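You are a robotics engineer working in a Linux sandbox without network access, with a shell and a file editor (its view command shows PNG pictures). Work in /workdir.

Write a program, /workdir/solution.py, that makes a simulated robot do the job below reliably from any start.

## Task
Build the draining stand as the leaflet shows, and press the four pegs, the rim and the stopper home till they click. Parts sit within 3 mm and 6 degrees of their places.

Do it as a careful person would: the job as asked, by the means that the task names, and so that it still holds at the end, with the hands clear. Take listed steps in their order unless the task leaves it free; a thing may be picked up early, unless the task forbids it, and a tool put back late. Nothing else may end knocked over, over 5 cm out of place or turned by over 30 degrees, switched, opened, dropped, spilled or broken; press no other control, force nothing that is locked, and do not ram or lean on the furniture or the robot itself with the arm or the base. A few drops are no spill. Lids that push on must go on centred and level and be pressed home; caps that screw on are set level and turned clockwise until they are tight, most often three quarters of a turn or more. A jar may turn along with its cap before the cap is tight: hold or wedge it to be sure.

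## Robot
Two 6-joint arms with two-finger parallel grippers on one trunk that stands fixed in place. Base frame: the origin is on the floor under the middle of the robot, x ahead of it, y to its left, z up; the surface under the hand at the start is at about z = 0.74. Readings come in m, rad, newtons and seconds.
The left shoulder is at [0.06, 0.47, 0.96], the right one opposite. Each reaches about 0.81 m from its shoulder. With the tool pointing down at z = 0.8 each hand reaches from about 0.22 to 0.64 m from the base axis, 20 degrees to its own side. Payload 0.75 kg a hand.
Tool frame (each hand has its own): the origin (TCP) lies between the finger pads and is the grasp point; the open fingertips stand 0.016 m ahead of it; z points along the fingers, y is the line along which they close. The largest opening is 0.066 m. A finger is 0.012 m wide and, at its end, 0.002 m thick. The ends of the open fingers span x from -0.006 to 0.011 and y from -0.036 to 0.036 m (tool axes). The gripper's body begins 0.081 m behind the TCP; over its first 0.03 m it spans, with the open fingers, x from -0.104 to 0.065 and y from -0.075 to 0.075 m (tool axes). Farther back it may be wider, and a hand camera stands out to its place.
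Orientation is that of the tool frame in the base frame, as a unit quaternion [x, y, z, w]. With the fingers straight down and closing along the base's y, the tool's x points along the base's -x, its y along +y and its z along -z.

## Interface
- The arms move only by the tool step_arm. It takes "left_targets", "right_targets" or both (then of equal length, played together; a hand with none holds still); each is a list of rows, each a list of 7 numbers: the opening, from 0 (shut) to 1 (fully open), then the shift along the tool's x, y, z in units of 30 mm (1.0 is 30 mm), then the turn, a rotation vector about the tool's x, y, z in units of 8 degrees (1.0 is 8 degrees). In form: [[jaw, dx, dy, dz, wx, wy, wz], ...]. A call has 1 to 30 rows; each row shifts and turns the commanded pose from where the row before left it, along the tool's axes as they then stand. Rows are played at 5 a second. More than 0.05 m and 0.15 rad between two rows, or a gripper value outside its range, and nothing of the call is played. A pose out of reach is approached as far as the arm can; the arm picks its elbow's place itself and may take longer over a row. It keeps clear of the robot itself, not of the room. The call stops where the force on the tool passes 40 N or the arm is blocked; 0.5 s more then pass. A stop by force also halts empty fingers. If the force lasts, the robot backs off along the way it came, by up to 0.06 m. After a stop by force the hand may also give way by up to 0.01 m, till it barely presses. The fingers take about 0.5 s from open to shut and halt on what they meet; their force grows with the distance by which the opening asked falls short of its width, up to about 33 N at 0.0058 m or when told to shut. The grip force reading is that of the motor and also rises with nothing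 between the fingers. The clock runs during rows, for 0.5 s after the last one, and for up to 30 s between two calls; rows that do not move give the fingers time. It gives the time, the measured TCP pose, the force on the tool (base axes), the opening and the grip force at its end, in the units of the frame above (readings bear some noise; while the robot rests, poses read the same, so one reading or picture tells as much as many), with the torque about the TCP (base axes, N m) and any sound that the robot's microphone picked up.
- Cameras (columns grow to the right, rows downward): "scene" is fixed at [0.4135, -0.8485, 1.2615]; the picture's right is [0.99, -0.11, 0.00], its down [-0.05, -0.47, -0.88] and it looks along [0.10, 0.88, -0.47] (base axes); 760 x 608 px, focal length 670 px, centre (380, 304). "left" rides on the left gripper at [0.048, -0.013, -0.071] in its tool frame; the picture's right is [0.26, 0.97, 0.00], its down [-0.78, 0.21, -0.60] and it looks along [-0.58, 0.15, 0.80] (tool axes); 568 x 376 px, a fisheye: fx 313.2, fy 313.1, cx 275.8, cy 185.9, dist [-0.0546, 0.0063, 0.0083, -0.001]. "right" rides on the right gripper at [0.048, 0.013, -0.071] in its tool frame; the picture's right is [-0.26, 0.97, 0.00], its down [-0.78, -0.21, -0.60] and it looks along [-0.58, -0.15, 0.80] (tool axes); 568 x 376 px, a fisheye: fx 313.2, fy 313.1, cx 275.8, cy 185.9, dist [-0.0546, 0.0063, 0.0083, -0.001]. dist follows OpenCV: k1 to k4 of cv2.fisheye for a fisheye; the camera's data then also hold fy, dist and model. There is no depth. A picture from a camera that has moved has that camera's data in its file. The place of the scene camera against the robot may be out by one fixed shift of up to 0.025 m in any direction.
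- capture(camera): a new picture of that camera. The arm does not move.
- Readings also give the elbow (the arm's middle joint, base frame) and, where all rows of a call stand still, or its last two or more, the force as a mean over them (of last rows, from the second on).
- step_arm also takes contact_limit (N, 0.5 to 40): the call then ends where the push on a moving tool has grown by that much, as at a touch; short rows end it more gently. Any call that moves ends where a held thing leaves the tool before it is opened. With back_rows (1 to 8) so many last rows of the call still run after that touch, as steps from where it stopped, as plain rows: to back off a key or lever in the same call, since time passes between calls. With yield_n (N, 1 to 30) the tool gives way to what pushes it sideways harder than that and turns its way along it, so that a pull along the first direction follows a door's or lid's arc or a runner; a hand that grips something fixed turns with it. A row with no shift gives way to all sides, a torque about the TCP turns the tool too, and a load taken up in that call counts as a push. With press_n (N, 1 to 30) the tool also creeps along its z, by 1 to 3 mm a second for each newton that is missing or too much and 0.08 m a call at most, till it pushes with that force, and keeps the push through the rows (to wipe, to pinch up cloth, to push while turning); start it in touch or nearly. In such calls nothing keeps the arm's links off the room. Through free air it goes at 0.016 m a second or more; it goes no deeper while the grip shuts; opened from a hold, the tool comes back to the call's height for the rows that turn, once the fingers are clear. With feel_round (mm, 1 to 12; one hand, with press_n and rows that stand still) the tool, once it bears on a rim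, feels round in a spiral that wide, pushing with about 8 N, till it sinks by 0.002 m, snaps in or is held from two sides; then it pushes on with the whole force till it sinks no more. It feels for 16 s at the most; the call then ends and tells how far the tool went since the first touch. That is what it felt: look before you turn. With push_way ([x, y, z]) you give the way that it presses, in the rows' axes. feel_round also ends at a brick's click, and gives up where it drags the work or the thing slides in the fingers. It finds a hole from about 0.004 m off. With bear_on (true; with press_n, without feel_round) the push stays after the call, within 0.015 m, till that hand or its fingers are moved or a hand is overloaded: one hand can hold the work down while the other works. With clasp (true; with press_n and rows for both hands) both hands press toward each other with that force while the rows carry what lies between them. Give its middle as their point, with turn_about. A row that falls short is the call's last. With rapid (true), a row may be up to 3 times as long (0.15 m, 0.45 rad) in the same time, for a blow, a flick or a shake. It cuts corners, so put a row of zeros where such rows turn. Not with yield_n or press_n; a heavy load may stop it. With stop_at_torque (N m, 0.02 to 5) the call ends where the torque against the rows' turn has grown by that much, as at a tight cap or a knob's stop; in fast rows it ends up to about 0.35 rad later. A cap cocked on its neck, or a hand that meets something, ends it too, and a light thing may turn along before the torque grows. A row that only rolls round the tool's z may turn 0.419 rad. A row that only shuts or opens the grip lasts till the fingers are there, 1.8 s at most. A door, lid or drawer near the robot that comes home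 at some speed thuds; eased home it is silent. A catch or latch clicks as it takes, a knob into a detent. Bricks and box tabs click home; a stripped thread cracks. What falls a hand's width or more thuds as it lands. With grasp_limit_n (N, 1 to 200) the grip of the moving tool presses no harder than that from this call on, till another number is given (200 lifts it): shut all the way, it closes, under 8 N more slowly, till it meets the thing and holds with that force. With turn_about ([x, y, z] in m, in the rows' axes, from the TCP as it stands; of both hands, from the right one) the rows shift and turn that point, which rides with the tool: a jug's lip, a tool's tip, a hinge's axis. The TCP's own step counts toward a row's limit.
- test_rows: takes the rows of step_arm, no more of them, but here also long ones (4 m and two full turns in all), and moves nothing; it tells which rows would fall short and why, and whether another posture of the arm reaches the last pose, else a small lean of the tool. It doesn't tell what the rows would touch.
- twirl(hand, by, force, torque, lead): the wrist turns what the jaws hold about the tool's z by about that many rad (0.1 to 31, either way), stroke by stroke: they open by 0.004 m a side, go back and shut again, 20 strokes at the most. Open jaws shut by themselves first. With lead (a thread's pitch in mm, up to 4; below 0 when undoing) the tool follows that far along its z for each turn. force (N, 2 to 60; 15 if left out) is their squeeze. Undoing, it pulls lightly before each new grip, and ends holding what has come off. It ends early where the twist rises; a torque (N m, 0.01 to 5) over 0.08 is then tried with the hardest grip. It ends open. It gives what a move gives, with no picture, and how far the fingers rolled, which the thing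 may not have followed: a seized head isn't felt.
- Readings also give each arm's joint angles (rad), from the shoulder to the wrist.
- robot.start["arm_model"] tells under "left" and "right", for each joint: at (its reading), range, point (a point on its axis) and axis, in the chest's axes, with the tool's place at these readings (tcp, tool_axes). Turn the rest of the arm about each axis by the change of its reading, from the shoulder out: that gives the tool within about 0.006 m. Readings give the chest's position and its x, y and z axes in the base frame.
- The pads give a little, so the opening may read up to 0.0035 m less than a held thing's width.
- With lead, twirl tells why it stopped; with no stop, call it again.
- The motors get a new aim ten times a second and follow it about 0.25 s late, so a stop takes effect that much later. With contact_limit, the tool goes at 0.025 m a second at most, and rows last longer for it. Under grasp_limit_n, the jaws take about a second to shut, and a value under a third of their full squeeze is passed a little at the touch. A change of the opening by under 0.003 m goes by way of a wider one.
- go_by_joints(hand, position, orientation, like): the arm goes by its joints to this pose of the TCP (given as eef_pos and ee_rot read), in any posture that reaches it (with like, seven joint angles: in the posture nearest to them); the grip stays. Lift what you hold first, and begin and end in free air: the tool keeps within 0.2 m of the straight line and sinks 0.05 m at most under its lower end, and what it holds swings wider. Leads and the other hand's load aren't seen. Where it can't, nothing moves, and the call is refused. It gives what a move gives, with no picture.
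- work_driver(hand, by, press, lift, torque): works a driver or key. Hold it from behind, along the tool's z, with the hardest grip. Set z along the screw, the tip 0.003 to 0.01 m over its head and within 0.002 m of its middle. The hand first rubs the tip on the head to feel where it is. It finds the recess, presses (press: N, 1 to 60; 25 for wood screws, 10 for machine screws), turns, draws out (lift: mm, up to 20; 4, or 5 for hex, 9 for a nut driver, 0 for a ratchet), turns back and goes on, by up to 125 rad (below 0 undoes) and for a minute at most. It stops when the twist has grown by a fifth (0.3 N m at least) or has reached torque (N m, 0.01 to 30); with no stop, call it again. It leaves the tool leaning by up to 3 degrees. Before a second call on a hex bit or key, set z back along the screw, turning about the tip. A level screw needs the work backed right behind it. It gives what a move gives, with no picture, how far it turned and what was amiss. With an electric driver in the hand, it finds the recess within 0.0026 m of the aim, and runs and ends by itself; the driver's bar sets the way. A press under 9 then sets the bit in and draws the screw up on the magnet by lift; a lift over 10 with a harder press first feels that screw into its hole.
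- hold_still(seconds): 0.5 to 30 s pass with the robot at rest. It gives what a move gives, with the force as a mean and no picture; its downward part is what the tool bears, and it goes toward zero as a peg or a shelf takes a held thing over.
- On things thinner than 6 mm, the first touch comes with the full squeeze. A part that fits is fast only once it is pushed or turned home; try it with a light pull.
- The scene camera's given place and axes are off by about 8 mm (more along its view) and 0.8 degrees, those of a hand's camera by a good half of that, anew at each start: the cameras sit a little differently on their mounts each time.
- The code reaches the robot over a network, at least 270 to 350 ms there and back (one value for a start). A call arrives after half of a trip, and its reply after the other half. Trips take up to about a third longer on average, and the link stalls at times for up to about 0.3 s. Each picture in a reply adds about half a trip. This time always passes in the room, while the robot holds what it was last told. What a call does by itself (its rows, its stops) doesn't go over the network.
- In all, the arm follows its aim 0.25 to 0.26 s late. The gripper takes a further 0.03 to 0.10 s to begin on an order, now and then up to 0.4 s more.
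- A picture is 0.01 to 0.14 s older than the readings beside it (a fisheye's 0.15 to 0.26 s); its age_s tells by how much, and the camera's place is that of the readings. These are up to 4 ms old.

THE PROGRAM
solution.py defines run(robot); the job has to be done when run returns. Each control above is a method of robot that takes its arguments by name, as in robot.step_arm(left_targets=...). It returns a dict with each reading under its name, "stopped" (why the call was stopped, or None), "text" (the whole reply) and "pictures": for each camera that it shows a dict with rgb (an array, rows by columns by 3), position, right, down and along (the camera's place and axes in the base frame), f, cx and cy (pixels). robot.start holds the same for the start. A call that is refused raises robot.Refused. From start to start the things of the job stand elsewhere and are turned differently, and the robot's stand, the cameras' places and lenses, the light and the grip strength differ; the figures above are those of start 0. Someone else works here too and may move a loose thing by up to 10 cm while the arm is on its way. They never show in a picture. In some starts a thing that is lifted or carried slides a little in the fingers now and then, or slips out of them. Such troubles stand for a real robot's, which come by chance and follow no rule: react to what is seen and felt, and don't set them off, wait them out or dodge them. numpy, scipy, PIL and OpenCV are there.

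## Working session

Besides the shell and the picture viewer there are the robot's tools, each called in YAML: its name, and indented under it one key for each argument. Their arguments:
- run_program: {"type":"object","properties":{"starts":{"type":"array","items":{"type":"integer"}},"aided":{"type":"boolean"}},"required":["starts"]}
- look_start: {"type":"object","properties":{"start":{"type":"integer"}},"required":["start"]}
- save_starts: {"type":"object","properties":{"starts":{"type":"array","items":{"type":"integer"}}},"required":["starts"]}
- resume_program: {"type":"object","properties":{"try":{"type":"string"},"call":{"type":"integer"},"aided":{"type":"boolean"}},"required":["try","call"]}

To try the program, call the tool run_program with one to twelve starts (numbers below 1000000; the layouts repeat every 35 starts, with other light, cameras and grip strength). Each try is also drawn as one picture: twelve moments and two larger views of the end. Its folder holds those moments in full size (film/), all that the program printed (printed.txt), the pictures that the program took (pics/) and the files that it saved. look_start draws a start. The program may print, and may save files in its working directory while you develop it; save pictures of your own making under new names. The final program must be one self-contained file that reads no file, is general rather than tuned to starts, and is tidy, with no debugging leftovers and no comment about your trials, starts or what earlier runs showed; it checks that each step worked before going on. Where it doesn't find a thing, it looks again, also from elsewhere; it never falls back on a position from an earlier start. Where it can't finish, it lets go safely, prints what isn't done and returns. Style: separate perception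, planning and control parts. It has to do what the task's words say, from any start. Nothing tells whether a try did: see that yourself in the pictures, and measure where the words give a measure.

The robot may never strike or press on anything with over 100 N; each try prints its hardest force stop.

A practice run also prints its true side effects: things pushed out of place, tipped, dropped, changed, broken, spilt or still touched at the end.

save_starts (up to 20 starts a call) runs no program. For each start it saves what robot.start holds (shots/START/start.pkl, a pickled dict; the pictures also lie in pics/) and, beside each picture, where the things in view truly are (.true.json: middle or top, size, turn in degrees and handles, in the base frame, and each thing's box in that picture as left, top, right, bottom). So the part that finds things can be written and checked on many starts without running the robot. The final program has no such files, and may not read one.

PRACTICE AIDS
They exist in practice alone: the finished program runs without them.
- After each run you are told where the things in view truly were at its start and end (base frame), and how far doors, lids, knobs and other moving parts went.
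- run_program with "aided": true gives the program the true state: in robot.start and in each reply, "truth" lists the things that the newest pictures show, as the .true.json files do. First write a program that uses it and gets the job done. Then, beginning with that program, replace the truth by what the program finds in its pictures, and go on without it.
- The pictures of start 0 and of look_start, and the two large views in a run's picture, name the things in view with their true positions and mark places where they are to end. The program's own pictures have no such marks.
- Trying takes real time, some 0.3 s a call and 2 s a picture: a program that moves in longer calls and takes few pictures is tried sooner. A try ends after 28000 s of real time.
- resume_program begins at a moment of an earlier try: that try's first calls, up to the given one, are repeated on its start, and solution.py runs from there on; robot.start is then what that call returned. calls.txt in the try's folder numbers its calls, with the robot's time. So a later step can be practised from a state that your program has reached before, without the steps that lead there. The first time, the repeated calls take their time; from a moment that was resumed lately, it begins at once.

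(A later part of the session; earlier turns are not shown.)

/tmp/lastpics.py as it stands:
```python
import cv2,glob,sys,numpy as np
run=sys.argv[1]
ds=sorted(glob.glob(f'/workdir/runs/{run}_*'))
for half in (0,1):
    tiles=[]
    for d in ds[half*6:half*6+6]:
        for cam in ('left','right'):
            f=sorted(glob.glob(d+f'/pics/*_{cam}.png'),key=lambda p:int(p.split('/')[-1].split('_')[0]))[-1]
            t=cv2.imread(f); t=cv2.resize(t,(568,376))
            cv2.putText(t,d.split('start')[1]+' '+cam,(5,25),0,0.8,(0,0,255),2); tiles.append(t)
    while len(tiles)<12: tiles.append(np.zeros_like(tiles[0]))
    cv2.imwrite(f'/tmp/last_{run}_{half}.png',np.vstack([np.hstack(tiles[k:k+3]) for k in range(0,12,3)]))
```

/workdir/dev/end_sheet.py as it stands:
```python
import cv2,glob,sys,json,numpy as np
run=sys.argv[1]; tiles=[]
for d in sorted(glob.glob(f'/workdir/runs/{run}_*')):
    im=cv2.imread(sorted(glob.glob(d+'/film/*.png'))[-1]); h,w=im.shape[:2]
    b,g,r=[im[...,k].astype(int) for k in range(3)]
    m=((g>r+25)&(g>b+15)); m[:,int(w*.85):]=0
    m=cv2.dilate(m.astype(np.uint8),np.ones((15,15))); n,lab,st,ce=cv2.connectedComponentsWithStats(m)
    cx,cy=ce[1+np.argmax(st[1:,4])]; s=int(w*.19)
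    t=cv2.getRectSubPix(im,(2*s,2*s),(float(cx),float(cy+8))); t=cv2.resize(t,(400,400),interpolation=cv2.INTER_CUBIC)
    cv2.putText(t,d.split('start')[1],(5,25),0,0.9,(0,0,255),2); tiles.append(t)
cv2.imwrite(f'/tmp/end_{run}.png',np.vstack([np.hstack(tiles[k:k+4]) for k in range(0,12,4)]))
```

View /tmp/last_033_0.png

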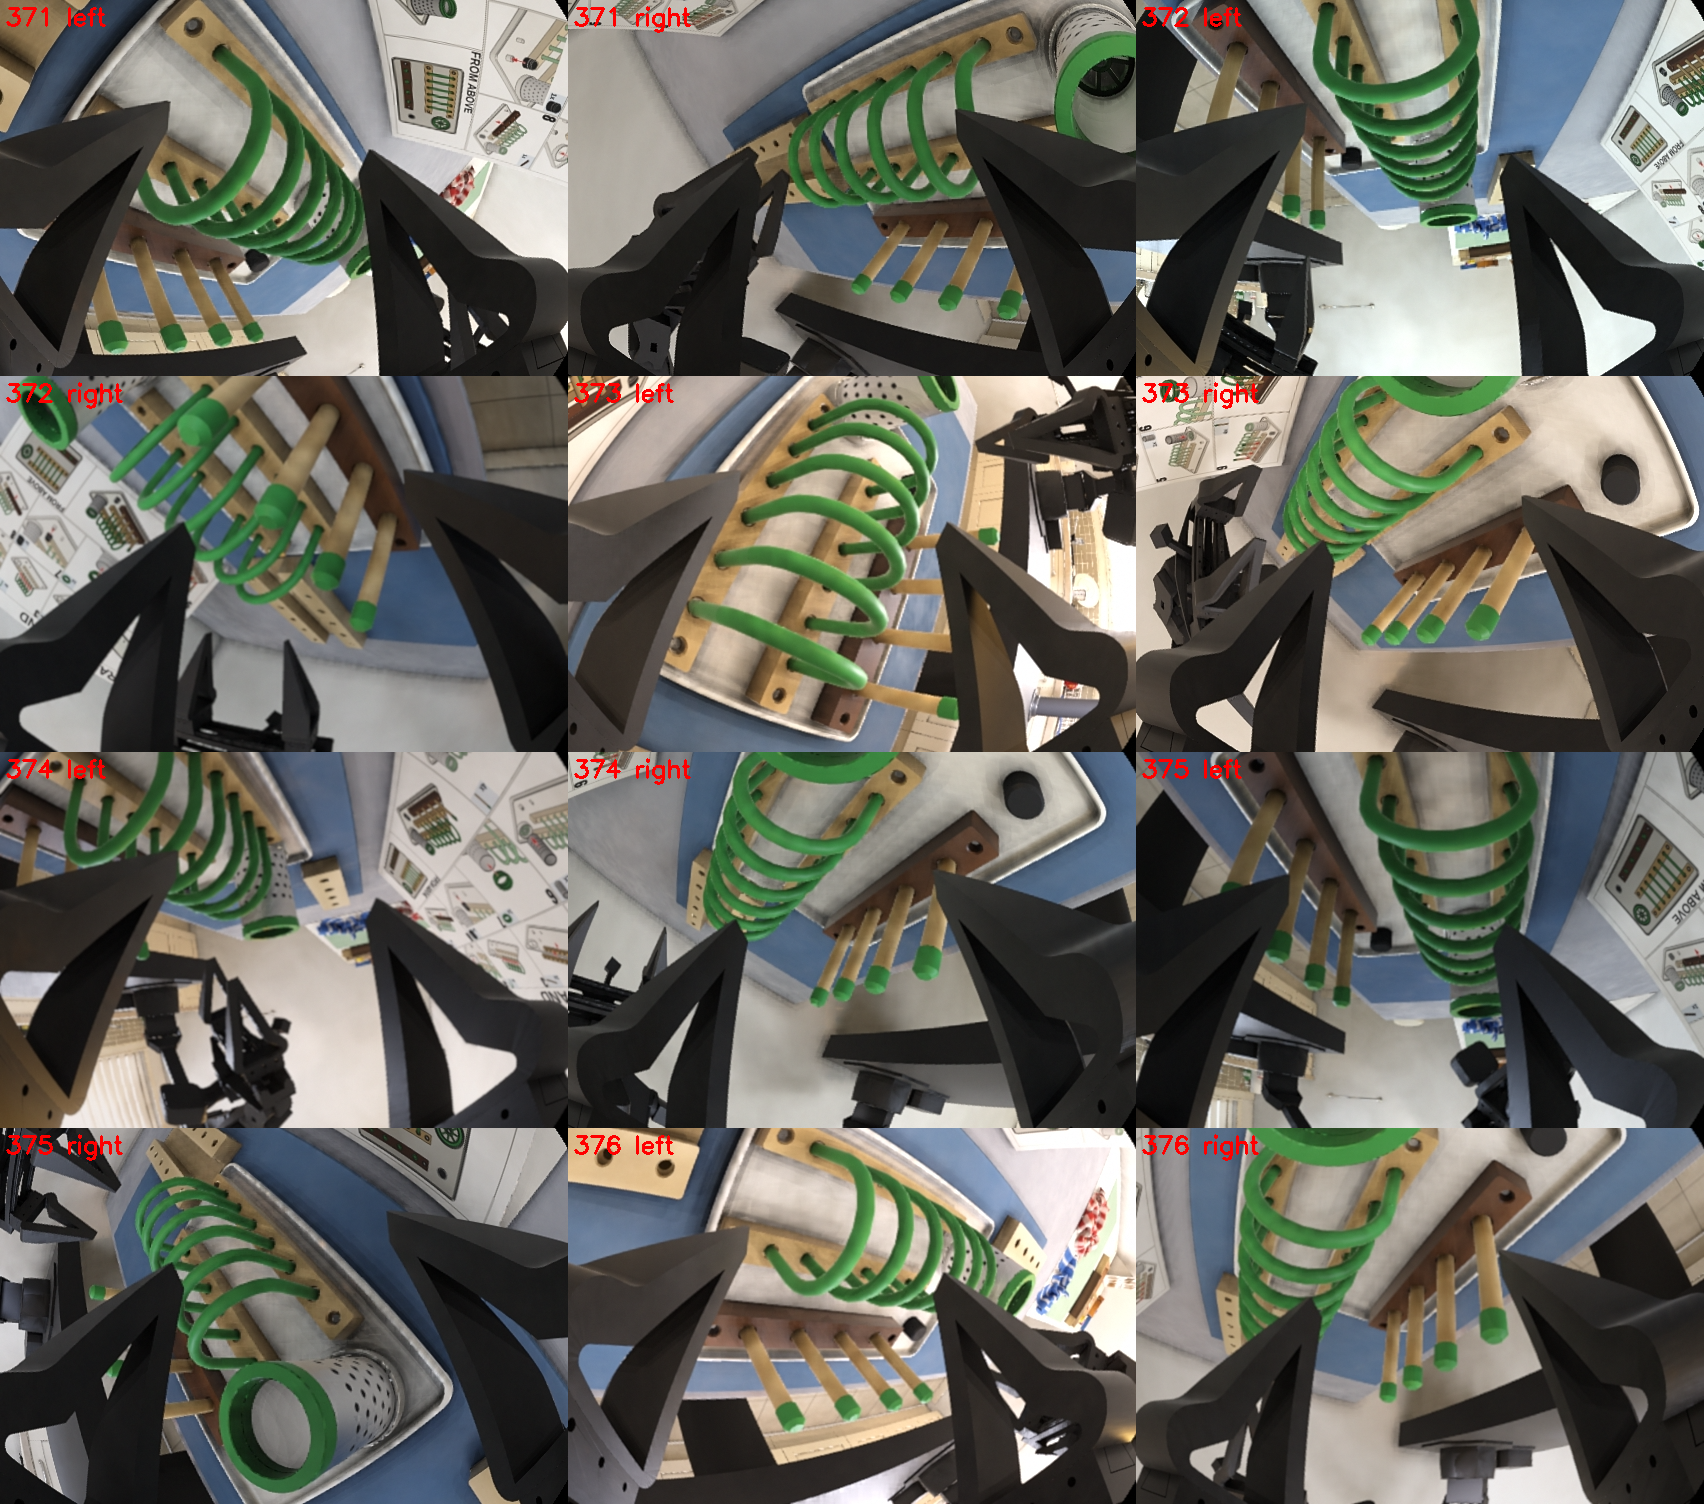

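View /tmp/last_033_1.png

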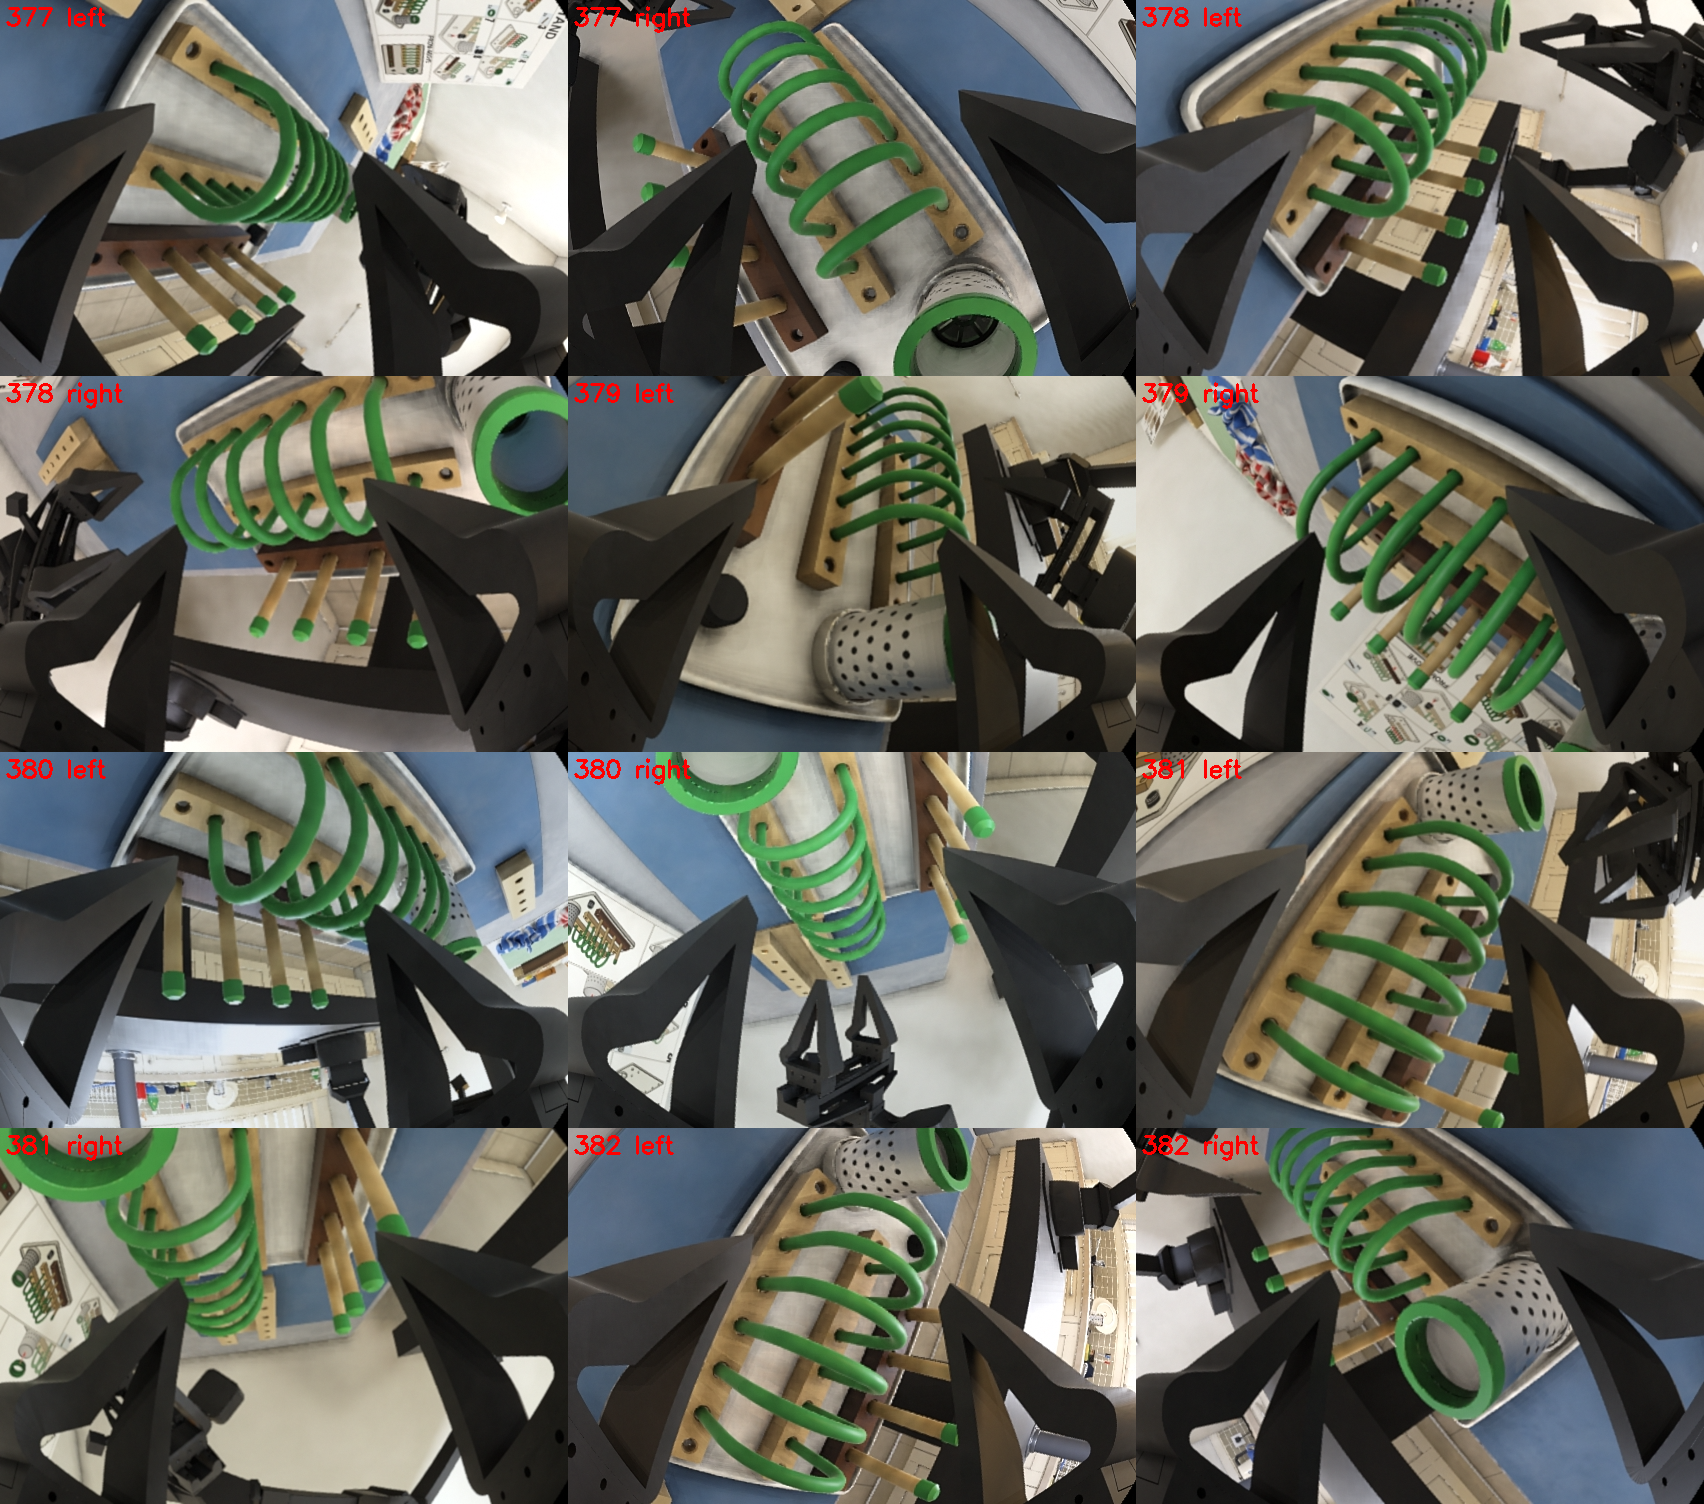

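run_program:
  starts: [385,386,387,388,389,390,391,392,393,394,395,396]

```text
start 385: the program ran to its end; ended at 1059 s after 424 calls; force stops 0; side effects: none; picture: runs/034_start385/film.png
truly, at the start (base frame, m): draining base middle [0.525, 0.065, 0.763], turned -90.0 degrees; plate rail middle [0.365, 0.33, 0.761], turned -90.0 degrees; plate rail middle [0.42, 0.33, 0.761], turned -90.0 degrees; peg bar middle [0.329, 0.007, 0.762], turned -90.0 degrees; plate hoop middle [0.55, 0.435, 0.802], turned -90.0 degrees; plate hoop middle [0.55, 0.399, 0.802], turned -90.0 degrees; plate hoop middle [0.55, 0.363, 0.802], turned -90.0 degrees; plate hoop middle [0.55, 0.327, 0.802], turned -90.0 degrees; plate hoop middle [0.55, 0.291, 0.802], turned -90.0 degrees; plate hoop middle [0.55, 0.255, 0.802], turned -90.0 degrees; drain grid middle [0.381, -0.257, 0.756], turned -68.0 degrees; cutlery sleeve middle [0.498, -0.407, 0.768], turned 174.0 degrees; glass peg middle [0.585, -0.147, 0.806], turned -90.0 degrees; glass peg middle [0.585, -0.192, 0.806], turned -90.0 degrees; glass peg middle [0.585, -0.237, 0.806], turned -90.0 degrees; glass peg middle [0.585, -0.282, 0.806], turned -90.0 degrees
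truly, at the end (base frame, m): draining base middle [0.474, 0.047, 0.763], turned -89.0 degrees; plate rail middle [0.475, 0.081, 0.769], turned -89.0 degrees; plate rail middle [0.545, 0.083, 0.769], turned -89.0 degrees; peg bar middle [0.412, 0.08, 0.77], turned -89.0 degrees; plate hoop middle [0.509, 0.152, 0.806], turned -89.0 degrees; plate hoop middle [0.51, 0.124, 0.806], turned 91.0 degrees; plate hoop middle [0.51, 0.096, 0.806], turned 91.0 degrees; plate hoop middle [0.511, 0.068, 0.806], turned -89.0 degrees; plate hoop middle [0.511, 0.04, 0.806], turned -89.0 degrees; plate hoop middle [0.511, 0.012, 0.806], turned -89.0 degrees; cutlery sleeve middle [0.521, -0.056, 0.802], turned -50.0 degrees; glass peg middle [0.41, 0.145, 0.814], turned -106.0 degrees; glass peg middle [0.411, 0.102, 0.814], turned -90.0 degrees; glass peg middle [0.412, 0.057, 0.814], turned -91.0 degrees; glass peg middle [0.413, 0.014, 0.814], turned -90.0 degrees; sleeve rim middle [0.521, -0.056, 0.846], turned 155.0 degrees
The stand is built.

start 386: the program ran to its end; ended at 1021 s after 417 calls; force stops 0; side effects: none; picture: runs/034_start386/film.png
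truly, at the start (base frame, m): draining base middle [0.53, 0.014, 0.763], turned -90.0 degrees; plate rail middle [0.584, 0.465, 0.749], turned 175.0 degrees; plate rail middle [0.376, 0.372, 0.761], turned 62.0 degrees; peg bar middle [0.375, 0.014, 0.762], turned -90.0 degrees; plate hoop middle [0.553, 0.385, 0.802], turned -90.0 degrees; plate hoop middle [0.553, 0.349, 0.802], turned -90.0 degrees; plate hoop middle [0.553, 0.313, 0.802], turned -90.0 degrees; plate hoop middle [0.554, 0.277, 0.802], turned -90.0 degrees; plate hoop middle [0.554, 0.241, 0.802], turned -90.0 degrees; plate hoop middle [0.554, 0.205, 0.802], turned -90.0 degrees; drain grid middle [0.489, -0.443, 0.744], turned 70.0 degrees; cutlery sleeve middle [0.57, -0.415, 0.782], turned 83.0 degrees; glass peg middle [0.591, -0.198, 0.806], turned -90.0 degrees; glass peg middle [0.591, -0.243, 0.806], turned -90.0 degrees; glass peg middle [0.591, -0.288, 0.806], turned -90.0 degrees; glass peg middle [0.591, -0.333, 0.806], turned -90.0 degrees
truly, at the end (base frame, m): draining base middle [0.496, 0.028, 0.763], turned -90.0 degrees; plate rail middle [0.497, 0.062, 0.769], turned -90.0 degrees; plate rail middle [0.567, 0.063, 0.769], turned -90.0 degrees; peg bar middle [0.434, 0.062, 0.77], turned -90.0 degrees; plate hoop middle [0.532, 0.133, 0.806], turned 91.0 degrees; plate hoop middle [0.532, 0.105, 0.806], turned -89.0 degrees; plate hoop middle [0.532, 0.076, 0.806], turned -89.0 degrees; plate hoop middle [0.533, 0.048, 0.806], turned -89.0 degrees; plate hoop middle [0.533, 0.02, 0.806], turned -89.0 degrees; plate hoop middle [0.533, -0.008, 0.806], turned -89.0 degrees; cutlery sleeve middle [0.541, -0.076, 0.802], turned 176.0 degrees; glass peg middle [0.433,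 0.127, 0.814], turned -106.0 degrees; glass peg middle [0.434, 0.083, 0.814], turned -120.0 degrees; glass peg middle [0.434, 0.039, 0.814], turned -106.0 degrees; glass peg middle [0.435, -0.004, 0.814], turned -104.0 degrees; sleeve rim middle [0.541, -0.076, 0.846], turned -117.0 degrees
Setback: the base lies otherwise than it seemed.
The stand is built.

start 387: the program ran to its end; ended at 942 s after 412 calls; force stops 0; side effects: none; picture: runs/034_start387/film.png
truly, at the start (base frame, m): draining base middle [0.525, 0.015, 0.763], turned -90.0 degrees; plate rail middle [0.322, 0.24, 0.761], turned 82.0 degrees; plate rail middle [0.437, 0.42, 0.76], turned 96.0 degrees; peg bar middle [0.37, 0.015, 0.762], turned -90.0 degrees; plate hoop middle [0.55, 0.385, 0.802], turned -90.0 degrees; plate hoop middle [0.55, 0.349, 0.802], turned -90.0 degrees; plate hoop middle [0.55, 0.313, 0.802], turned -90.0 degrees; plate hoop middle [0.55, 0.277, 0.802], turned -90.0 degrees; plate hoop middle [0.55, 0.241, 0.802], turned -90.0 degrees; plate hoop middle [0.55, 0.205, 0.802], turned -90.0 degrees; drain grid middle [0.52, -0.226, 0.756], turned 6.0 degrees; cutlery sleeve middle [0.523, -0.423, 0.782], turned 57.0 degrees; glass peg middle [0.585, -0.197, 0.806], turned -90.0 degrees; glass peg middle [0.585, -0.242, 0.806], turned -90.0 degrees; glass peg middle [0.585, -0.287, 0.806], turned -90.0 degrees; glass peg middle [0.585, -0.332, 0.806], turned -90.0 degrees
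truly, at the end (base frame, m): draining base middle [0.482, 0.021, 0.763], turned -89.0 degrees; plate rail middle [0.553, 0.057, 0.769], turned 91.0 degrees; plate rail middle [0.483, 0.055, 0.769], turned -89.0 degrees; peg bar middle [0.42, 0.054, 0.77], turned -89.0 degrees; plate hoop middle [0.516, 0.126, 0.806], turned 91.0 degrees; plate hoop middle [0.517, 0.099, 0.806], turned -89.0 degrees; plate hoop middle [0.518, 0.07, 0.806], turned -89.0 degrees; plate hoop middle [0.519, 0.042, 0.806], turned -89.0 degrees; plate hoop middle [0.519, 0.014, 0.806], turned -89.0 degrees; plate hoop middle [0.52, -0.014, 0.806], turned -89.0 degrees; cutlery sleeve middle [0.53, -0.082, 0.802], turned 46.0 degrees; glass peg middle [0.418, 0.12, 0.814], turned -87.0 degrees; glass peg middle [0.419, 0.076, 0.814], turned -104.0 degrees; glass peg middle [0.42, 0.032, 0.814], turned -104.0 degrees; glass peg middle [0.421, -0.012, 0.814], turned -74.0 degrees; sleeve rim middle [0.53, -0.082, 0.846], turned 142.0 degrees
The stand is built.

start 388: the program ran to its end; ended at 956 s after 423 calls; force stops 0; side effects: none; picture: runs/034_start388/film.png
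truly, at the start (base frame, m): draining base middle [0.525, 0.015, 0.763], turned -90.0 degrees; plate rail middle [0.331, 0.311, 0.761], turned -98.0 degrees; plate rail middle [0.439, 0.307, 0.761], turned 94.0 degrees; peg bar middle [0.37, 0.015, 0.762], turned -90.0 degrees; plate hoop middle [0.55, 0.385, 0.802], turned -90.0 degrees; plate hoop middle [0.55, 0.349, 0.802], turned -90.0 degrees; plate hoop middle [0.55, 0.313, 0.802], turned -90.0 degrees; plate hoop middle [0.55, 0.277, 0.802], turned -90.0 degrees; plate hoop middle [0.55, 0.241, 0.802], turned -90.0 degrees; plate hoop middle [0.55, 0.205, 0.802], turned -90.0 degrees; drain grid middle [0.457, -0.296, 0.756], turned -17.0 degrees; cutlery sleeve middle [0.433, -0.374, 0.794], turned -14.0 degrees; glass peg middle [0.585, -0.197, 0.806], turned -90.0 degrees; glass peg middle [0.585, -0.242, 0.806], turned -90.0 degrees; glass peg middle [0.585, -0.287, 0.806], turned -90.0 degrees; glass peg middle [0.585, -0.332, 0.806], turned -90.0 degrees
truly, at the end (base frame, m): draining base middle [0.432, 0.022, 0.763], turned -89.0 degrees; plate rail middle [0.433, 0.056, 0.769], turned -89.0 degrees; plate rail middle [0.503, 0.058, 0.769], turned 91.0 degrees; peg bar middle [0.37, 0.054, 0.77], turned -88.0 degrees; plate hoop middle [0.466, 0.127, 0.806], turned -89.0 degrees; plate hoop middle [0.467, 0.099, 0.806], turned -89.0 degrees; plate hoop middle [0.467, 0.071, 0.806], turned -89.0 degrees; plate hoop middle [0.469, 0.043, 0.806], turned -89.0 degrees; plate hoop middle [0.469, 0.015, 0.806], turned -89.0 degrees; plate hoop middle [0.47, -0.013, 0.806], turned -89.0 degrees; cutlery sleeve middle [0.48, -0.082, 0.802], turned -8.0 degrees; glass peg middle [0.368, 0.12,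 0.814], turned -105.0 degrees; glass peg middle [0.369, 0.076, 0.814], turned -76.0 degrees; glass peg middle [0.37, 0.032, 0.814], turned -92.0 degrees; glass peg middle [0.371, -0.012, 0.814], turned -74.0 degrees; sleeve rim middle [0.48, -0.082, 0.846], turned -66.0 degrees
Setback: the peg does not enter its seat.
The stand is built.

start 389: the program ran to its end; ended at 1000 s after 438 calls; force stops 0; side effects: none; picture: runs/034_start389/film.png
truly, at the start (base frame, m): draining base middle [0.525, 0.015, 0.763], turned -90.0 degrees; plate rail middle [0.551, 0.455, 0.749], turned 3.0 degrees; plate rail middle [0.42, 0.28, 0.761], turned -90.0 degrees; peg bar middle [0.331, 0.116, 0.762], turned -88.0 degrees; plate hoop middle [0.55, 0.385, 0.802], turned -90.0 degrees; plate hoop middle [0.55, 0.349, 0.802], turned -90.0 degrees; plate hoop middle [0.55, 0.313, 0.802], turned -90.0 degrees; plate hoop middle [0.55, 0.277, 0.802], turned -90.0 degrees; plate hoop middle [0.55, 0.241, 0.802], turned -90.0 degrees; plate hoop middle [0.55, 0.205, 0.802], turned -90.0 degrees; drain grid middle [0.597, -0.43, 0.744], turned -68.0 degrees; cutlery sleeve middle [0.671, -0.305, 0.782], turned -178.0 degrees; glass peg middle [0.585, -0.197, 0.806], turned -90.0 degrees; glass peg middle [0.585, -0.242, 0.806], turned -90.0 degrees; glass peg middle [0.585, -0.287, 0.806], turned -90.0 degrees; glass peg middle [0.585, -0.332, 0.806], turned -90.0 degrees
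truly, at the end (base frame, m): draining base middle [0.482, 0.022, 0.763], turned -89.0 degrees; plate rail middle [0.483, 0.056, 0.769], turned 91.0 degrees; plate rail middle [0.553, 0.057, 0.769], turned -89.0 degrees; peg bar middle [0.419, 0.055, 0.77], turned -89.0 degrees; plate hoop middle [0.516, 0.126, 0.806], turned 91.0 degrees; plate hoop middle [0.517, 0.098, 0.806], turned -89.0 degrees; plate hoop middle [0.517, 0.071, 0.806], turned -89.0 degrees; plate hoop middle [0.518, 0.043, 0.806], turned -89.0 degrees; plate hoop middle [0.519, 0.014, 0.806], turned -89.0 degrees; plate hoop middle [0.519, -0.014, 0.806], turned -89.0 degrees; cutlery sleeve middle [0.528, -0.082, 0.802], turned -144.0 degrees; glass peg middle [0.418, 0.121, 0.814], turned -104.0 degrees; glass peg middle [0.419, 0.077, 0.814], turned -104.0 degrees; glass peg middle [0.419, 0.033, 0.814], turned -120.0 degrees; glass peg middle [0.42, -0.011, 0.814], turned -132.0 degrees; sleeve rim middle [0.528, -0.082, 0.846], turned -83.0 degrees
Setback: the hoop does not enter its seat.
Setback: the hoop is not home.
The stand is built.

start 390: the program ran to its end; ended at 992 s after 413 calls; force stops 0; side effects: none; picture: runs/034_start390/film.png
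truly, at the start (base frame, m): draining base middle [0.529, 0.02, 0.763], turned -89.0 degrees; plate rail middle [0.357, 0.247, 0.761], turned -106.0 degrees; plate rail middle [0.42, 0.283, 0.761], turned -89.0 degrees; peg bar middle [0.374, 0.017, 0.762], turned -89.0 degrees; plate hoop middle [0.548, 0.39, 0.802], turned -89.0 degrees; plate hoop middle [0.548, 0.354, 0.802], turned -89.0 degrees; plate hoop middle [0.549, 0.318, 0.802], turned -89.0 degrees; plate hoop middle [0.55, 0.282, 0.802], turned -89.0 degrees; plate hoop middle [0.55, 0.246, 0.802], turned -89.0 degrees; plate hoop middle [0.551, 0.21, 0.802], turned -89.0 degrees; drain grid middle [0.412, -0.366, 0.756], turned -1.0 degrees; cutlery sleeve middle [0.512, -0.288, 0.794], turned 6.0 degrees; glass peg middle [0.593, -0.192, 0.806], turned -89.0 degrees; glass peg middle [0.594, -0.237, 0.806], turned -89.0 degrees; glass peg middle [0.594, -0.282, 0.806], turned -89.0 degrees; glass peg middle [0.595, -0.327, 0.806], turned -89.0 degrees
truly, at the end (base frame, m): draining base middle [0.485, 0.025, 0.763], turned -88.0 degrees; plate rail middle [0.556, 0.061, 0.769], turned -88.0 degrees; plate rail middle [0.486, 0.059, 0.769], turned 92.0 degrees; peg bar middle [0.422, 0.057, 0.77], turned -88.0 degrees; plate hoop middle [0.518, 0.13, 0.806], turned 92.0 degrees; plate hoop middle [0.519, 0.102, 0.806], turned -88.0 degrees; plate hoop middle [0.52, 0.074, 0.806], turned -88.0 degrees; plate hoop middle [0.521, 0.046, 0.806], turned -88.0 degrees; plate hoop middle [0.522, 0.018, 0.806], turned -88.0 degrees; plate hoop middle [0.523, -0.01, 0.806], turned -88.0 degrees; cutlery sleeve middle [0.533, -0.078, 0.802], turned -23.0 degrees; glass peg middle [0.42, 0.123,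 0.814], turned -105.0 degrees; glass peg middle [0.421, 0.079, 0.814], turned -105.0 degrees; glass peg middle [0.422, 0.035, 0.814], turned -104.0 degrees; glass peg middle [0.424, -0.009, 0.814], turned -73.0 degrees; sleeve rim middle [0.533, -0.078, 0.846], turned -3.0 degrees
The stand is built.

start 391: the program ran to its end; ended at 946 s after 396 calls; force stops 0; side effects: none; picture: runs/034_start391/film.png
truly, at the start (base frame, m): draining base middle [0.471, 0.112, 0.763], turned -90.0 degrees; plate rail middle [0.482, 0.574, 0.749], turned -8.0 degrees; plate rail middle [0.365, 0.376, 0.761], turned -90.0 degrees; peg bar middle [0.304, 0.17, 0.762], turned -83.0 degrees; plate hoop middle [0.494, 0.482, 0.802], turned -90.0 degrees; plate hoop middle [0.494, 0.446, 0.802], turned -90.0 degrees; plate hoop middle [0.494, 0.41, 0.802], turned -90.0 degrees; plate hoop middle [0.495, 0.374, 0.802], turned -90.0 degrees; plate hoop middle [0.495, 0.338, 0.802], turned -90.0 degrees; plate hoop middle [0.495, 0.302, 0.802], turned -90.0 degrees; drain grid middle [0.416, -0.352, 0.744], turned -38.0 degrees; cutlery sleeve middle [0.633, -0.156, 0.782], turned 163.0 degrees; glass peg middle [0.532, -0.1, 0.806], turned -90.0 degrees; glass peg middle [0.532, -0.145, 0.806], turned -90.0 degrees; glass peg middle [0.533, -0.19, 0.806], turned -90.0 degrees; glass peg middle [0.533, -0.235, 0.806], turned -90.0 degrees
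truly, at the end (base frame, m): draining base middle [0.471, 0.112, 0.763], turned -90.0 degrees; plate rail middle [0.473, 0.146, 0.769], turned -90.0 degrees; plate rail middle [0.543, 0.147, 0.769], turned 90.0 degrees; peg bar middle [0.409, 0.146, 0.77], turned -90.0 degrees; plate hoop middle [0.507, 0.217, 0.806], turned -90.0 degrees; plate hoop middle [0.507, 0.189, 0.806], turned -90.0 degrees; plate hoop middle [0.508, 0.161, 0.806], turned -90.0 degrees; plate hoop middle [0.508, 0.133, 0.806], turned 90.0 degrees; plate hoop middle [0.508, 0.105, 0.806], turned 90.0 degrees; plate hoop middle [0.508, 0.077, 0.806], turned 90.0 degrees; cutlery sleeve middle [0.516, 0.008, 0.802], turned 165.0 degrees; glass peg middle [0.409, 0.212, 0.814], turned -15.0 degrees; glass peg middle [0.409, 0.168, 0.814], turned -13.0 degrees; glass peg middle [0.409, 0.124, 0.814], turned -134.0 degrees; glass peg middle [0.409, 0.079, 0.814], turned -120.0 degrees; sleeve rim middle [0.516, 0.008, 0.846], turned -134.0 degrees
The stand is built.

start 392: the program ran to its end; ended at 1150 s after 470 calls; force stops 0; side effects: none; picture: runs/034_start392/film.png
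truly, at the start (base frame, m): draining base middle [0.575, 0.015, 0.763], turned -90.0 degrees; plate rail middle [0.362, 0.193, 0.758], turned -95.0 degrees; plate rail middle [0.461, 0.303, 0.761], turned 83.0 degrees; peg bar middle [0.388, -0.043, 0.762], turned -83.0 degrees; plate hoop middle [0.6, 0.385, 0.802], turned -90.0 degrees; plate hoop middle [0.6, 0.349, 0.802], turned -90.0 degrees; plate hoop middle [0.6, 0.313, 0.802], turned -90.0 degrees; plate hoop middle [0.6, 0.277, 0.802], turned -90.0 degrees; plate hoop middle [0.6, 0.241, 0.802], turned -90.0 degrees; plate hoop middle [0.6, 0.205, 0.802], turned -90.0 degrees; drain grid middle [0.434, -0.228, 0.756], turned -41.0 degrees; cutlery sleeve middle [0.594, -0.419, 0.788], turned 105.0 degrees; glass peg middle [0.635, -0.197, 0.806], turned -90.0 degrees; glass peg middle [0.635, -0.242, 0.806], turned -90.0 degrees; glass peg middle [0.635, -0.287, 0.806], turned -90.0 degrees; glass peg middle [0.635, -0.332, 0.806], turned -90.0 degrees
truly, at the end (base frame, m): draining base middle [0.482, 0.02, 0.763], turned -89.0 degrees; plate rail middle [0.552, 0.056, 0.769], turned -89.0 degrees; plate rail middle [0.482, 0.054, 0.769], turned 91.0 degrees; peg bar middle [0.419, 0.053, 0.77], turned -89.0 degrees; plate hoop middle [0.515, 0.125, 0.806], turned -89.0 degrees; plate hoop middle [0.517, 0.097, 0.806], turned -89.0 degrees; plate hoop middle [0.517, 0.069, 0.806], turned -89.0 degrees; plate hoop middle [0.518, 0.041, 0.806], turned -89.0 degrees; plate hoop middle [0.518, 0.013, 0.806], turned -89.0 degrees; plate hoop middle [0.519, -0.015, 0.806], turned -89.0 degrees; cutlery sleeve middle [0.529, -0.083, 0.802], turned -164.0 degrees; glass peg middle [0.418, 0.119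, 0.814], turned -87.0 degrees; glass peg middle [0.419, 0.075, 0.814], turned -87.0 degrees; glass peg middle [0.419, 0.031, 0.814], turned -60.0 degrees; glass peg middle [0.421, -0.013, 0.814], turned -43.0 degrees; sleeve rim middle [0.529, -0.083, 0.846], turned 75.0 degrees
Setback: the stopper lies otherwise than it seemed.
Setback: the stopper is not where it was.
The stand is built.

start 393: the program ran to its end; ended at 1012 s after 432 calls; force stops 0; side effects: none; picture: runs/034_start393/film.png
truly, at the start (base frame, m): draining base middle [0.525, 0.015, 0.763], turned -90.0 degrees; plate rail middle [0.365, 0.28, 0.761], turned -90.0 degrees; plate rail middle [0.42, 0.28, 0.761], turned -90.0 degrees; peg bar middle [0.37, 0.015, 0.762], turned -90.0 degrees; plate hoop middle [0.55, 0.385, 0.802], turned -90.0 degrees; plate hoop middle [0.55, 0.349, 0.802], turned -90.0 degrees; plate hoop middle [0.55, 0.313, 0.802], turned -90.0 degrees; plate hoop middle [0.55, 0.277, 0.802], turned -90.0 degrees; plate hoop middle [0.55, 0.241, 0.802], turned -90.0 degrees; plate hoop middle [0.55, 0.205, 0.802], turned -90.0 degrees; drain grid middle [0.398, -0.308, 0.756], turned 4.0 degrees; cutlery sleeve middle [0.481, -0.283, 0.794], turned 14.0 degrees; glass peg middle [0.585, -0.197, 0.806], turned -90.0 degrees; glass peg middle [0.585, -0.242, 0.806], turned -90.0 degrees; glass peg middle [0.585, -0.287, 0.806], turned -90.0 degrees; glass peg middle [0.585, -0.332, 0.806], turned -90.0 degrees
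truly, at the end (base frame, m): draining base middle [0.432, 0.02, 0.763], turned -89.0 degrees; plate rail middle [0.433, 0.054, 0.769], turned -89.0 degrees; plate rail middle [0.503, 0.055, 0.769], turned -89.0 degrees; peg bar middle [0.37, 0.054, 0.77], turned -89.0 degrees; plate hoop middle [0.467, 0.125, 0.806], turned -89.0 degrees; plate hoop middle [0.467, 0.097, 0.806], turned -89.0 degrees; plate hoop middle [0.468, 0.069, 0.806], turned -89.0 degrees; plate hoop middle [0.469, 0.041, 0.806], turned -89.0 degrees; plate hoop middle [0.469, 0.013, 0.806], turned -89.0 degrees; plate hoop middle [0.469, -0.015, 0.806], turned -89.0 degrees; cutlery sleeve middle [0.478, -0.084, 0.802], turned -55.0 degrees; glass peg middle [0.369, 0.12, 0.814], turned -106.0 degrees; glass peg middle [0.37, 0.076, 0.814], turned -105.0 degrees; glass peg middle [0.37, 0.031, 0.814], turned -89.0 degrees; glass peg middle [0.371, -0.012, 0.814], turned -59.0 degrees; sleeve rim middle [0.478, -0.084, 0.846], turned -4.0 degrees
The stand is built.

start 394: the program ran to its end; ended at 1092 s after 459 calls; force stops 0; side effects: none; picture: runs/034_start394/film.png
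truly, at the start (base frame, m): draining base middle [0.525, 0.015, 0.763], turned -90.0 degrees; plate rail middle [0.365, 0.28, 0.761], turned -90.0 degrees; plate rail middle [0.56, 0.446, 0.749], turned -178.0 degrees; peg bar middle [0.366, 0.047, 0.762], turned -81.0 degrees; plate hoop middle [0.55, 0.385, 0.802], turned -90.0 degrees; plate hoop middle [0.55, 0.349, 0.802], turned -90.0 degrees; plate hoop middle [0.55, 0.313, 0.802], turned -90.0 degrees; plate hoop middle [0.55, 0.277, 0.802], turned -90.0 degrees; plate hoop middle [0.55, 0.241, 0.802], turned -90.0 degrees; plate hoop middle [0.55, 0.205, 0.802], turned -90.0 degrees; drain grid middle [0.505, -0.447, 0.744], turned -163.0 degrees; cutlery sleeve middle [0.335, -0.129, 0.794], turned -120.0 degrees; glass peg middle [0.585, -0.197, 0.806], turned -90.0 degrees; glass peg middle [0.585, -0.242, 0.806], turned -90.0 degrees; glass peg middle [0.585, -0.287, 0.806], turned -90.0 degrees; glass peg middle [0.585, -0.332, 0.806], turned -90.0 degrees
truly, at the end (base frame, m): draining base middle [0.482, 0.021, 0.763], turned -89.0 degrees; plate rail middle [0.553, 0.056, 0.769], turned -89.0 degrees; plate rail middle [0.483, 0.055, 0.769], turned -89.0 degrees; peg bar middle [0.419, 0.054, 0.77], turned -89.0 degrees; plate hoop middle [0.517, 0.126, 0.806], turned 91.0 degrees; plate hoop middle [0.517, 0.097, 0.806], turned -89.0 degrees; plate hoop middle [0.518, 0.07, 0.806], turned -89.0 degrees; plate hoop middle [0.518, 0.042, 0.806], turned -89.0 degrees; plate hoop middle [0.519, 0.013, 0.806], turned -89.0 degrees; plate hoop middle [0.519, -0.014, 0.806], turned -89.0 degrees; cutlery sleeve middle [0.528, -0.083, 0.802], turned 106.0 degrees; glass peg middle [0.418,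 0.12, 0.814], turned -107.0 degrees; glass peg middle [0.418, 0.076, 0.814], turned -107.0 degrees; glass peg middle [0.419, 0.032, 0.814], turned -105.0 degrees; glass peg middle [0.42, -0.011, 0.814], turned -89.0 degrees; sleeve rim middle [0.528, -0.083, 0.846], turned 125.0 degrees
Setback: the rail slipped out of the fingers.
Setback: the peg bar slipped out of the fingers.
The stand is built.

start 395: the program ran to its end; ended at 1054 s after 422 calls; force stops 0; side effects: none; picture: runs/034_start395/film.png
truly, at the start (base frame, m): draining base middle [0.478, 0.111, 0.763], turned -89.0 degrees; plate rail middle [0.314, 0.373, 0.761], turned -89.0 degrees; plate rail middle [0.373, 0.505, 0.761], turned -105.0 degrees; peg bar middle [0.323, 0.108, 0.762], turned -89.0 degrees; plate hoop middle [0.497, 0.481, 0.802], turned -89.0 degrees; plate hoop middle [0.498, 0.445, 0.802], turned -89.0 degrees; plate hoop middle [0.498, 0.409, 0.802], turned -89.0 degrees; plate hoop middle [0.499, 0.373, 0.802], turned -89.0 degrees; plate hoop middle [0.499, 0.337, 0.802], turned -89.0 degrees; plate hoop middle [0.5, 0.301, 0.802], turned -89.0 degrees; drain grid middle [0.437, -0.153, 0.756], turned -76.0 degrees; cutlery sleeve middle [0.445, -0.351, 0.768], turned 9.0 degrees; glass peg middle [0.541, -0.101, 0.806], turned -89.0 degrees; glass peg middle [0.542, -0.146, 0.806], turned -89.0 degrees; glass peg middle [0.543, -0.191, 0.806], turned -89.0 degrees; glass peg middle [0.544, -0.236, 0.806], turned -89.0 degrees
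truly, at the end (base frame, m): draining base middle [0.478, 0.111, 0.763], turned -89.0 degrees; plate rail middle [0.549, 0.146, 0.769], turned 91.0 degrees; plate rail middle [0.479, 0.145, 0.769], turned -89.0 degrees; peg bar middle [0.415, 0.144, 0.77], turned -89.0 degrees; plate hoop middle [0.513, 0.216, 0.806], turned -89.0 degrees; plate hoop middle [0.514, 0.188, 0.806], turned -89.0 degrees; plate hoop middle [0.514, 0.16, 0.806], turned -89.0 degrees; plate hoop middle [0.514, 0.132, 0.806], turned -89.0 degrees; plate hoop middle [0.515, 0.104, 0.806], turned 91.0 degrees; plate hoop middle [0.516, 0.076, 0.806], turned 91.0 degrees; cutlery sleeve middle [0.525, 0.007, 0.802], turned -169.0 degrees; glass peg middle [0.414, 0.211, 0.814], turned -30.0 degrees; glass peg middle [0.415, 0.166, 0.814], turned -105.0 degrees; glass peg middle [0.416, 0.122, 0.814], turned -133.0 degrees; glass peg middle [0.416, 0.077, 0.814], turned -133.0 degrees; sleeve rim middle [0.525, 0.007, 0.846], turned -47.0 degrees
The stand is built.

start 396: the program ran to its end; ended at 965 s after 416 calls; force stops 0; side effects: none; picture: runs/034_start396/film.png
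truly, at the start (base frame, m): draining base middle [0.525, 0.015, 0.763], turned -90.0 degrees; plate rail middle [0.52, 0.472, 0.749], turned 178.0 degrees; plate rail middle [0.329, 0.33, 0.761], turned 102.0 degrees; peg bar middle [0.344, -0.017, 0.762], turned -71.0 degrees; plate hoop middle [0.55, 0.385, 0.802], turned -90.0 degrees; plate hoop middle [0.55, 0.349, 0.802], turned -90.0 degrees; plate hoop middle [0.55, 0.313, 0.802], turned -90.0 degrees; plate hoop middle [0.55, 0.277, 0.802], turned -90.0 degrees; plate hoop middle [0.55, 0.241, 0.802], turned -90.0 degrees; plate hoop middle [0.55, 0.205, 0.802], turned -90.0 degrees; drain grid middle [0.522, -0.195, 0.756], turned -94.0 degrees; cutlery sleeve middle [0.673, -0.333, 0.782], turned 109.0 degrees; glass peg middle [0.585, -0.197, 0.806], turned -90.0 degrees; glass peg middle [0.585, -0.242, 0.806], turned -90.0 degrees; glass peg middle [0.585, -0.287, 0.806], turned -90.0 degrees; glass peg middle [0.585, -0.332, 0.806], turned -90.0 degrees
truly, at the end (base frame, m): draining base middle [0.432, 0.02, 0.763], turned -89.0 degrees; plate rail middle [0.433, 0.053, 0.769], turned -89.0 degrees; plate rail middle [0.503, 0.055, 0.769], turned 91.0 degrees; peg bar middle [0.369, 0.053, 0.77], turned -89.0 degrees; plate hoop middle [0.467, 0.124, 0.806], turned -89.0 degrees; plate hoop middle [0.467, 0.096, 0.806], turned -89.0 degrees; plate hoop middle [0.468, 0.068, 0.806], turned -89.0 degrees; plate hoop middle [0.468, 0.04, 0.806], turned -89.0 degrees; plate hoop middle [0.469, 0.012, 0.806], turned -89.0 degrees; plate hoop middle [0.469, -0.016, 0.806], turned -89.0 degrees; cutlery sleeve middle [0.478, -0.084, 0.802], turned 151.0 degrees; glass peg middle [0.368, 0.119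, 0.814], turned -105.0 degrees; glass peg middle [0.369, 0.075, 0.814], turned -88.0 degrees; glass peg middle [0.37, 0.031, 0.814], turned -76.0 degrees; glass peg middle [0.371, -0.013, 0.814], turned -74.0 degrees; sleeve rim middle [0.478, -0.084, 0.846], turned -70.0 degrees
The stand is built.
```

```bash
cd /workdir && python dev/end_sheet.py 034 && python /tmp/lastpics.py 034; grep -H -i "setback" runs/033_*/printed.txt runs/034_*/printed.txt | sed 's#runs/##; s#/printed.txt##' | cut -c1-200; for d in runs/033_* runs/034_*; do echo -n "$(basename $d | cut -c10-):$(grep -ci 'click' $d/calls.txt) "; done; echo; head -3 runs/034_start385/calls.txt | cut -c1-200; cmp solution.py runs/034_start385/solution.py && echo same
```

```text
033_start372:Setback: the stopper lies otherwise than it seemed.
033_start373:Setback: the hoop does not enter its seat.
033_start373:Setback: the hoop does not enter its seat.
033_start373:Setback: the hoop is not home.
033_start373:Setback: the hoop does not enter its seat.
033_start373:Setback: the peg does not enter its seat.
033_start374:Setback: the stopper is not where it was.
033_start375:Setback: the rail slipped out of the fingers.
033_start376:Setback: the rail slipped out of the fingers.
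033_start378:Setback: the peg bar lies otherwise than it seemed.
033_start379:Setback: no hand can take the peg bar to its seat.
033_start379:Setback: the peg is not home.
033_start379:Setback: the peg does not enter its seat.
033_start379:Setback: the peg does not enter its seat.
033_start380:Setback: the rail slipped out of the fingers.
033_start382:Setback: the hoop slipped out of the fingers.
033_start382:Setback: the grid is not where it was.
033_start382:Setback: the peg does not enter its seat.
034_start386:Setback: the base lies otherwise than it seemed.
034_start388:Setback: the peg does not enter its seat.
034_start389:Setback: the hoop does not enter its seat.
034_start389:Setback: the hoop is not home.
034_start392:Setback: the stopper lies otherwise than it seemed.
034_start392:Setback: the stopper is not where it was.
034_start394:Setback: the rail slipped out of the fingers.
034_start394:Setback: the peg bar slipped out of the fingers.
371:0 372:0 373:0 374:0 375:0 376:0 377:0 378:0 379:0 380:0 381:0 382:0 385:0 386:0 387:0 388:0 389:0 390:0 391:0 392:0 393:0 394:0 395:0 396:0 
1 3.5 s step_arm
2 6.8 s step_arm
3 7.2 s capture
same
```

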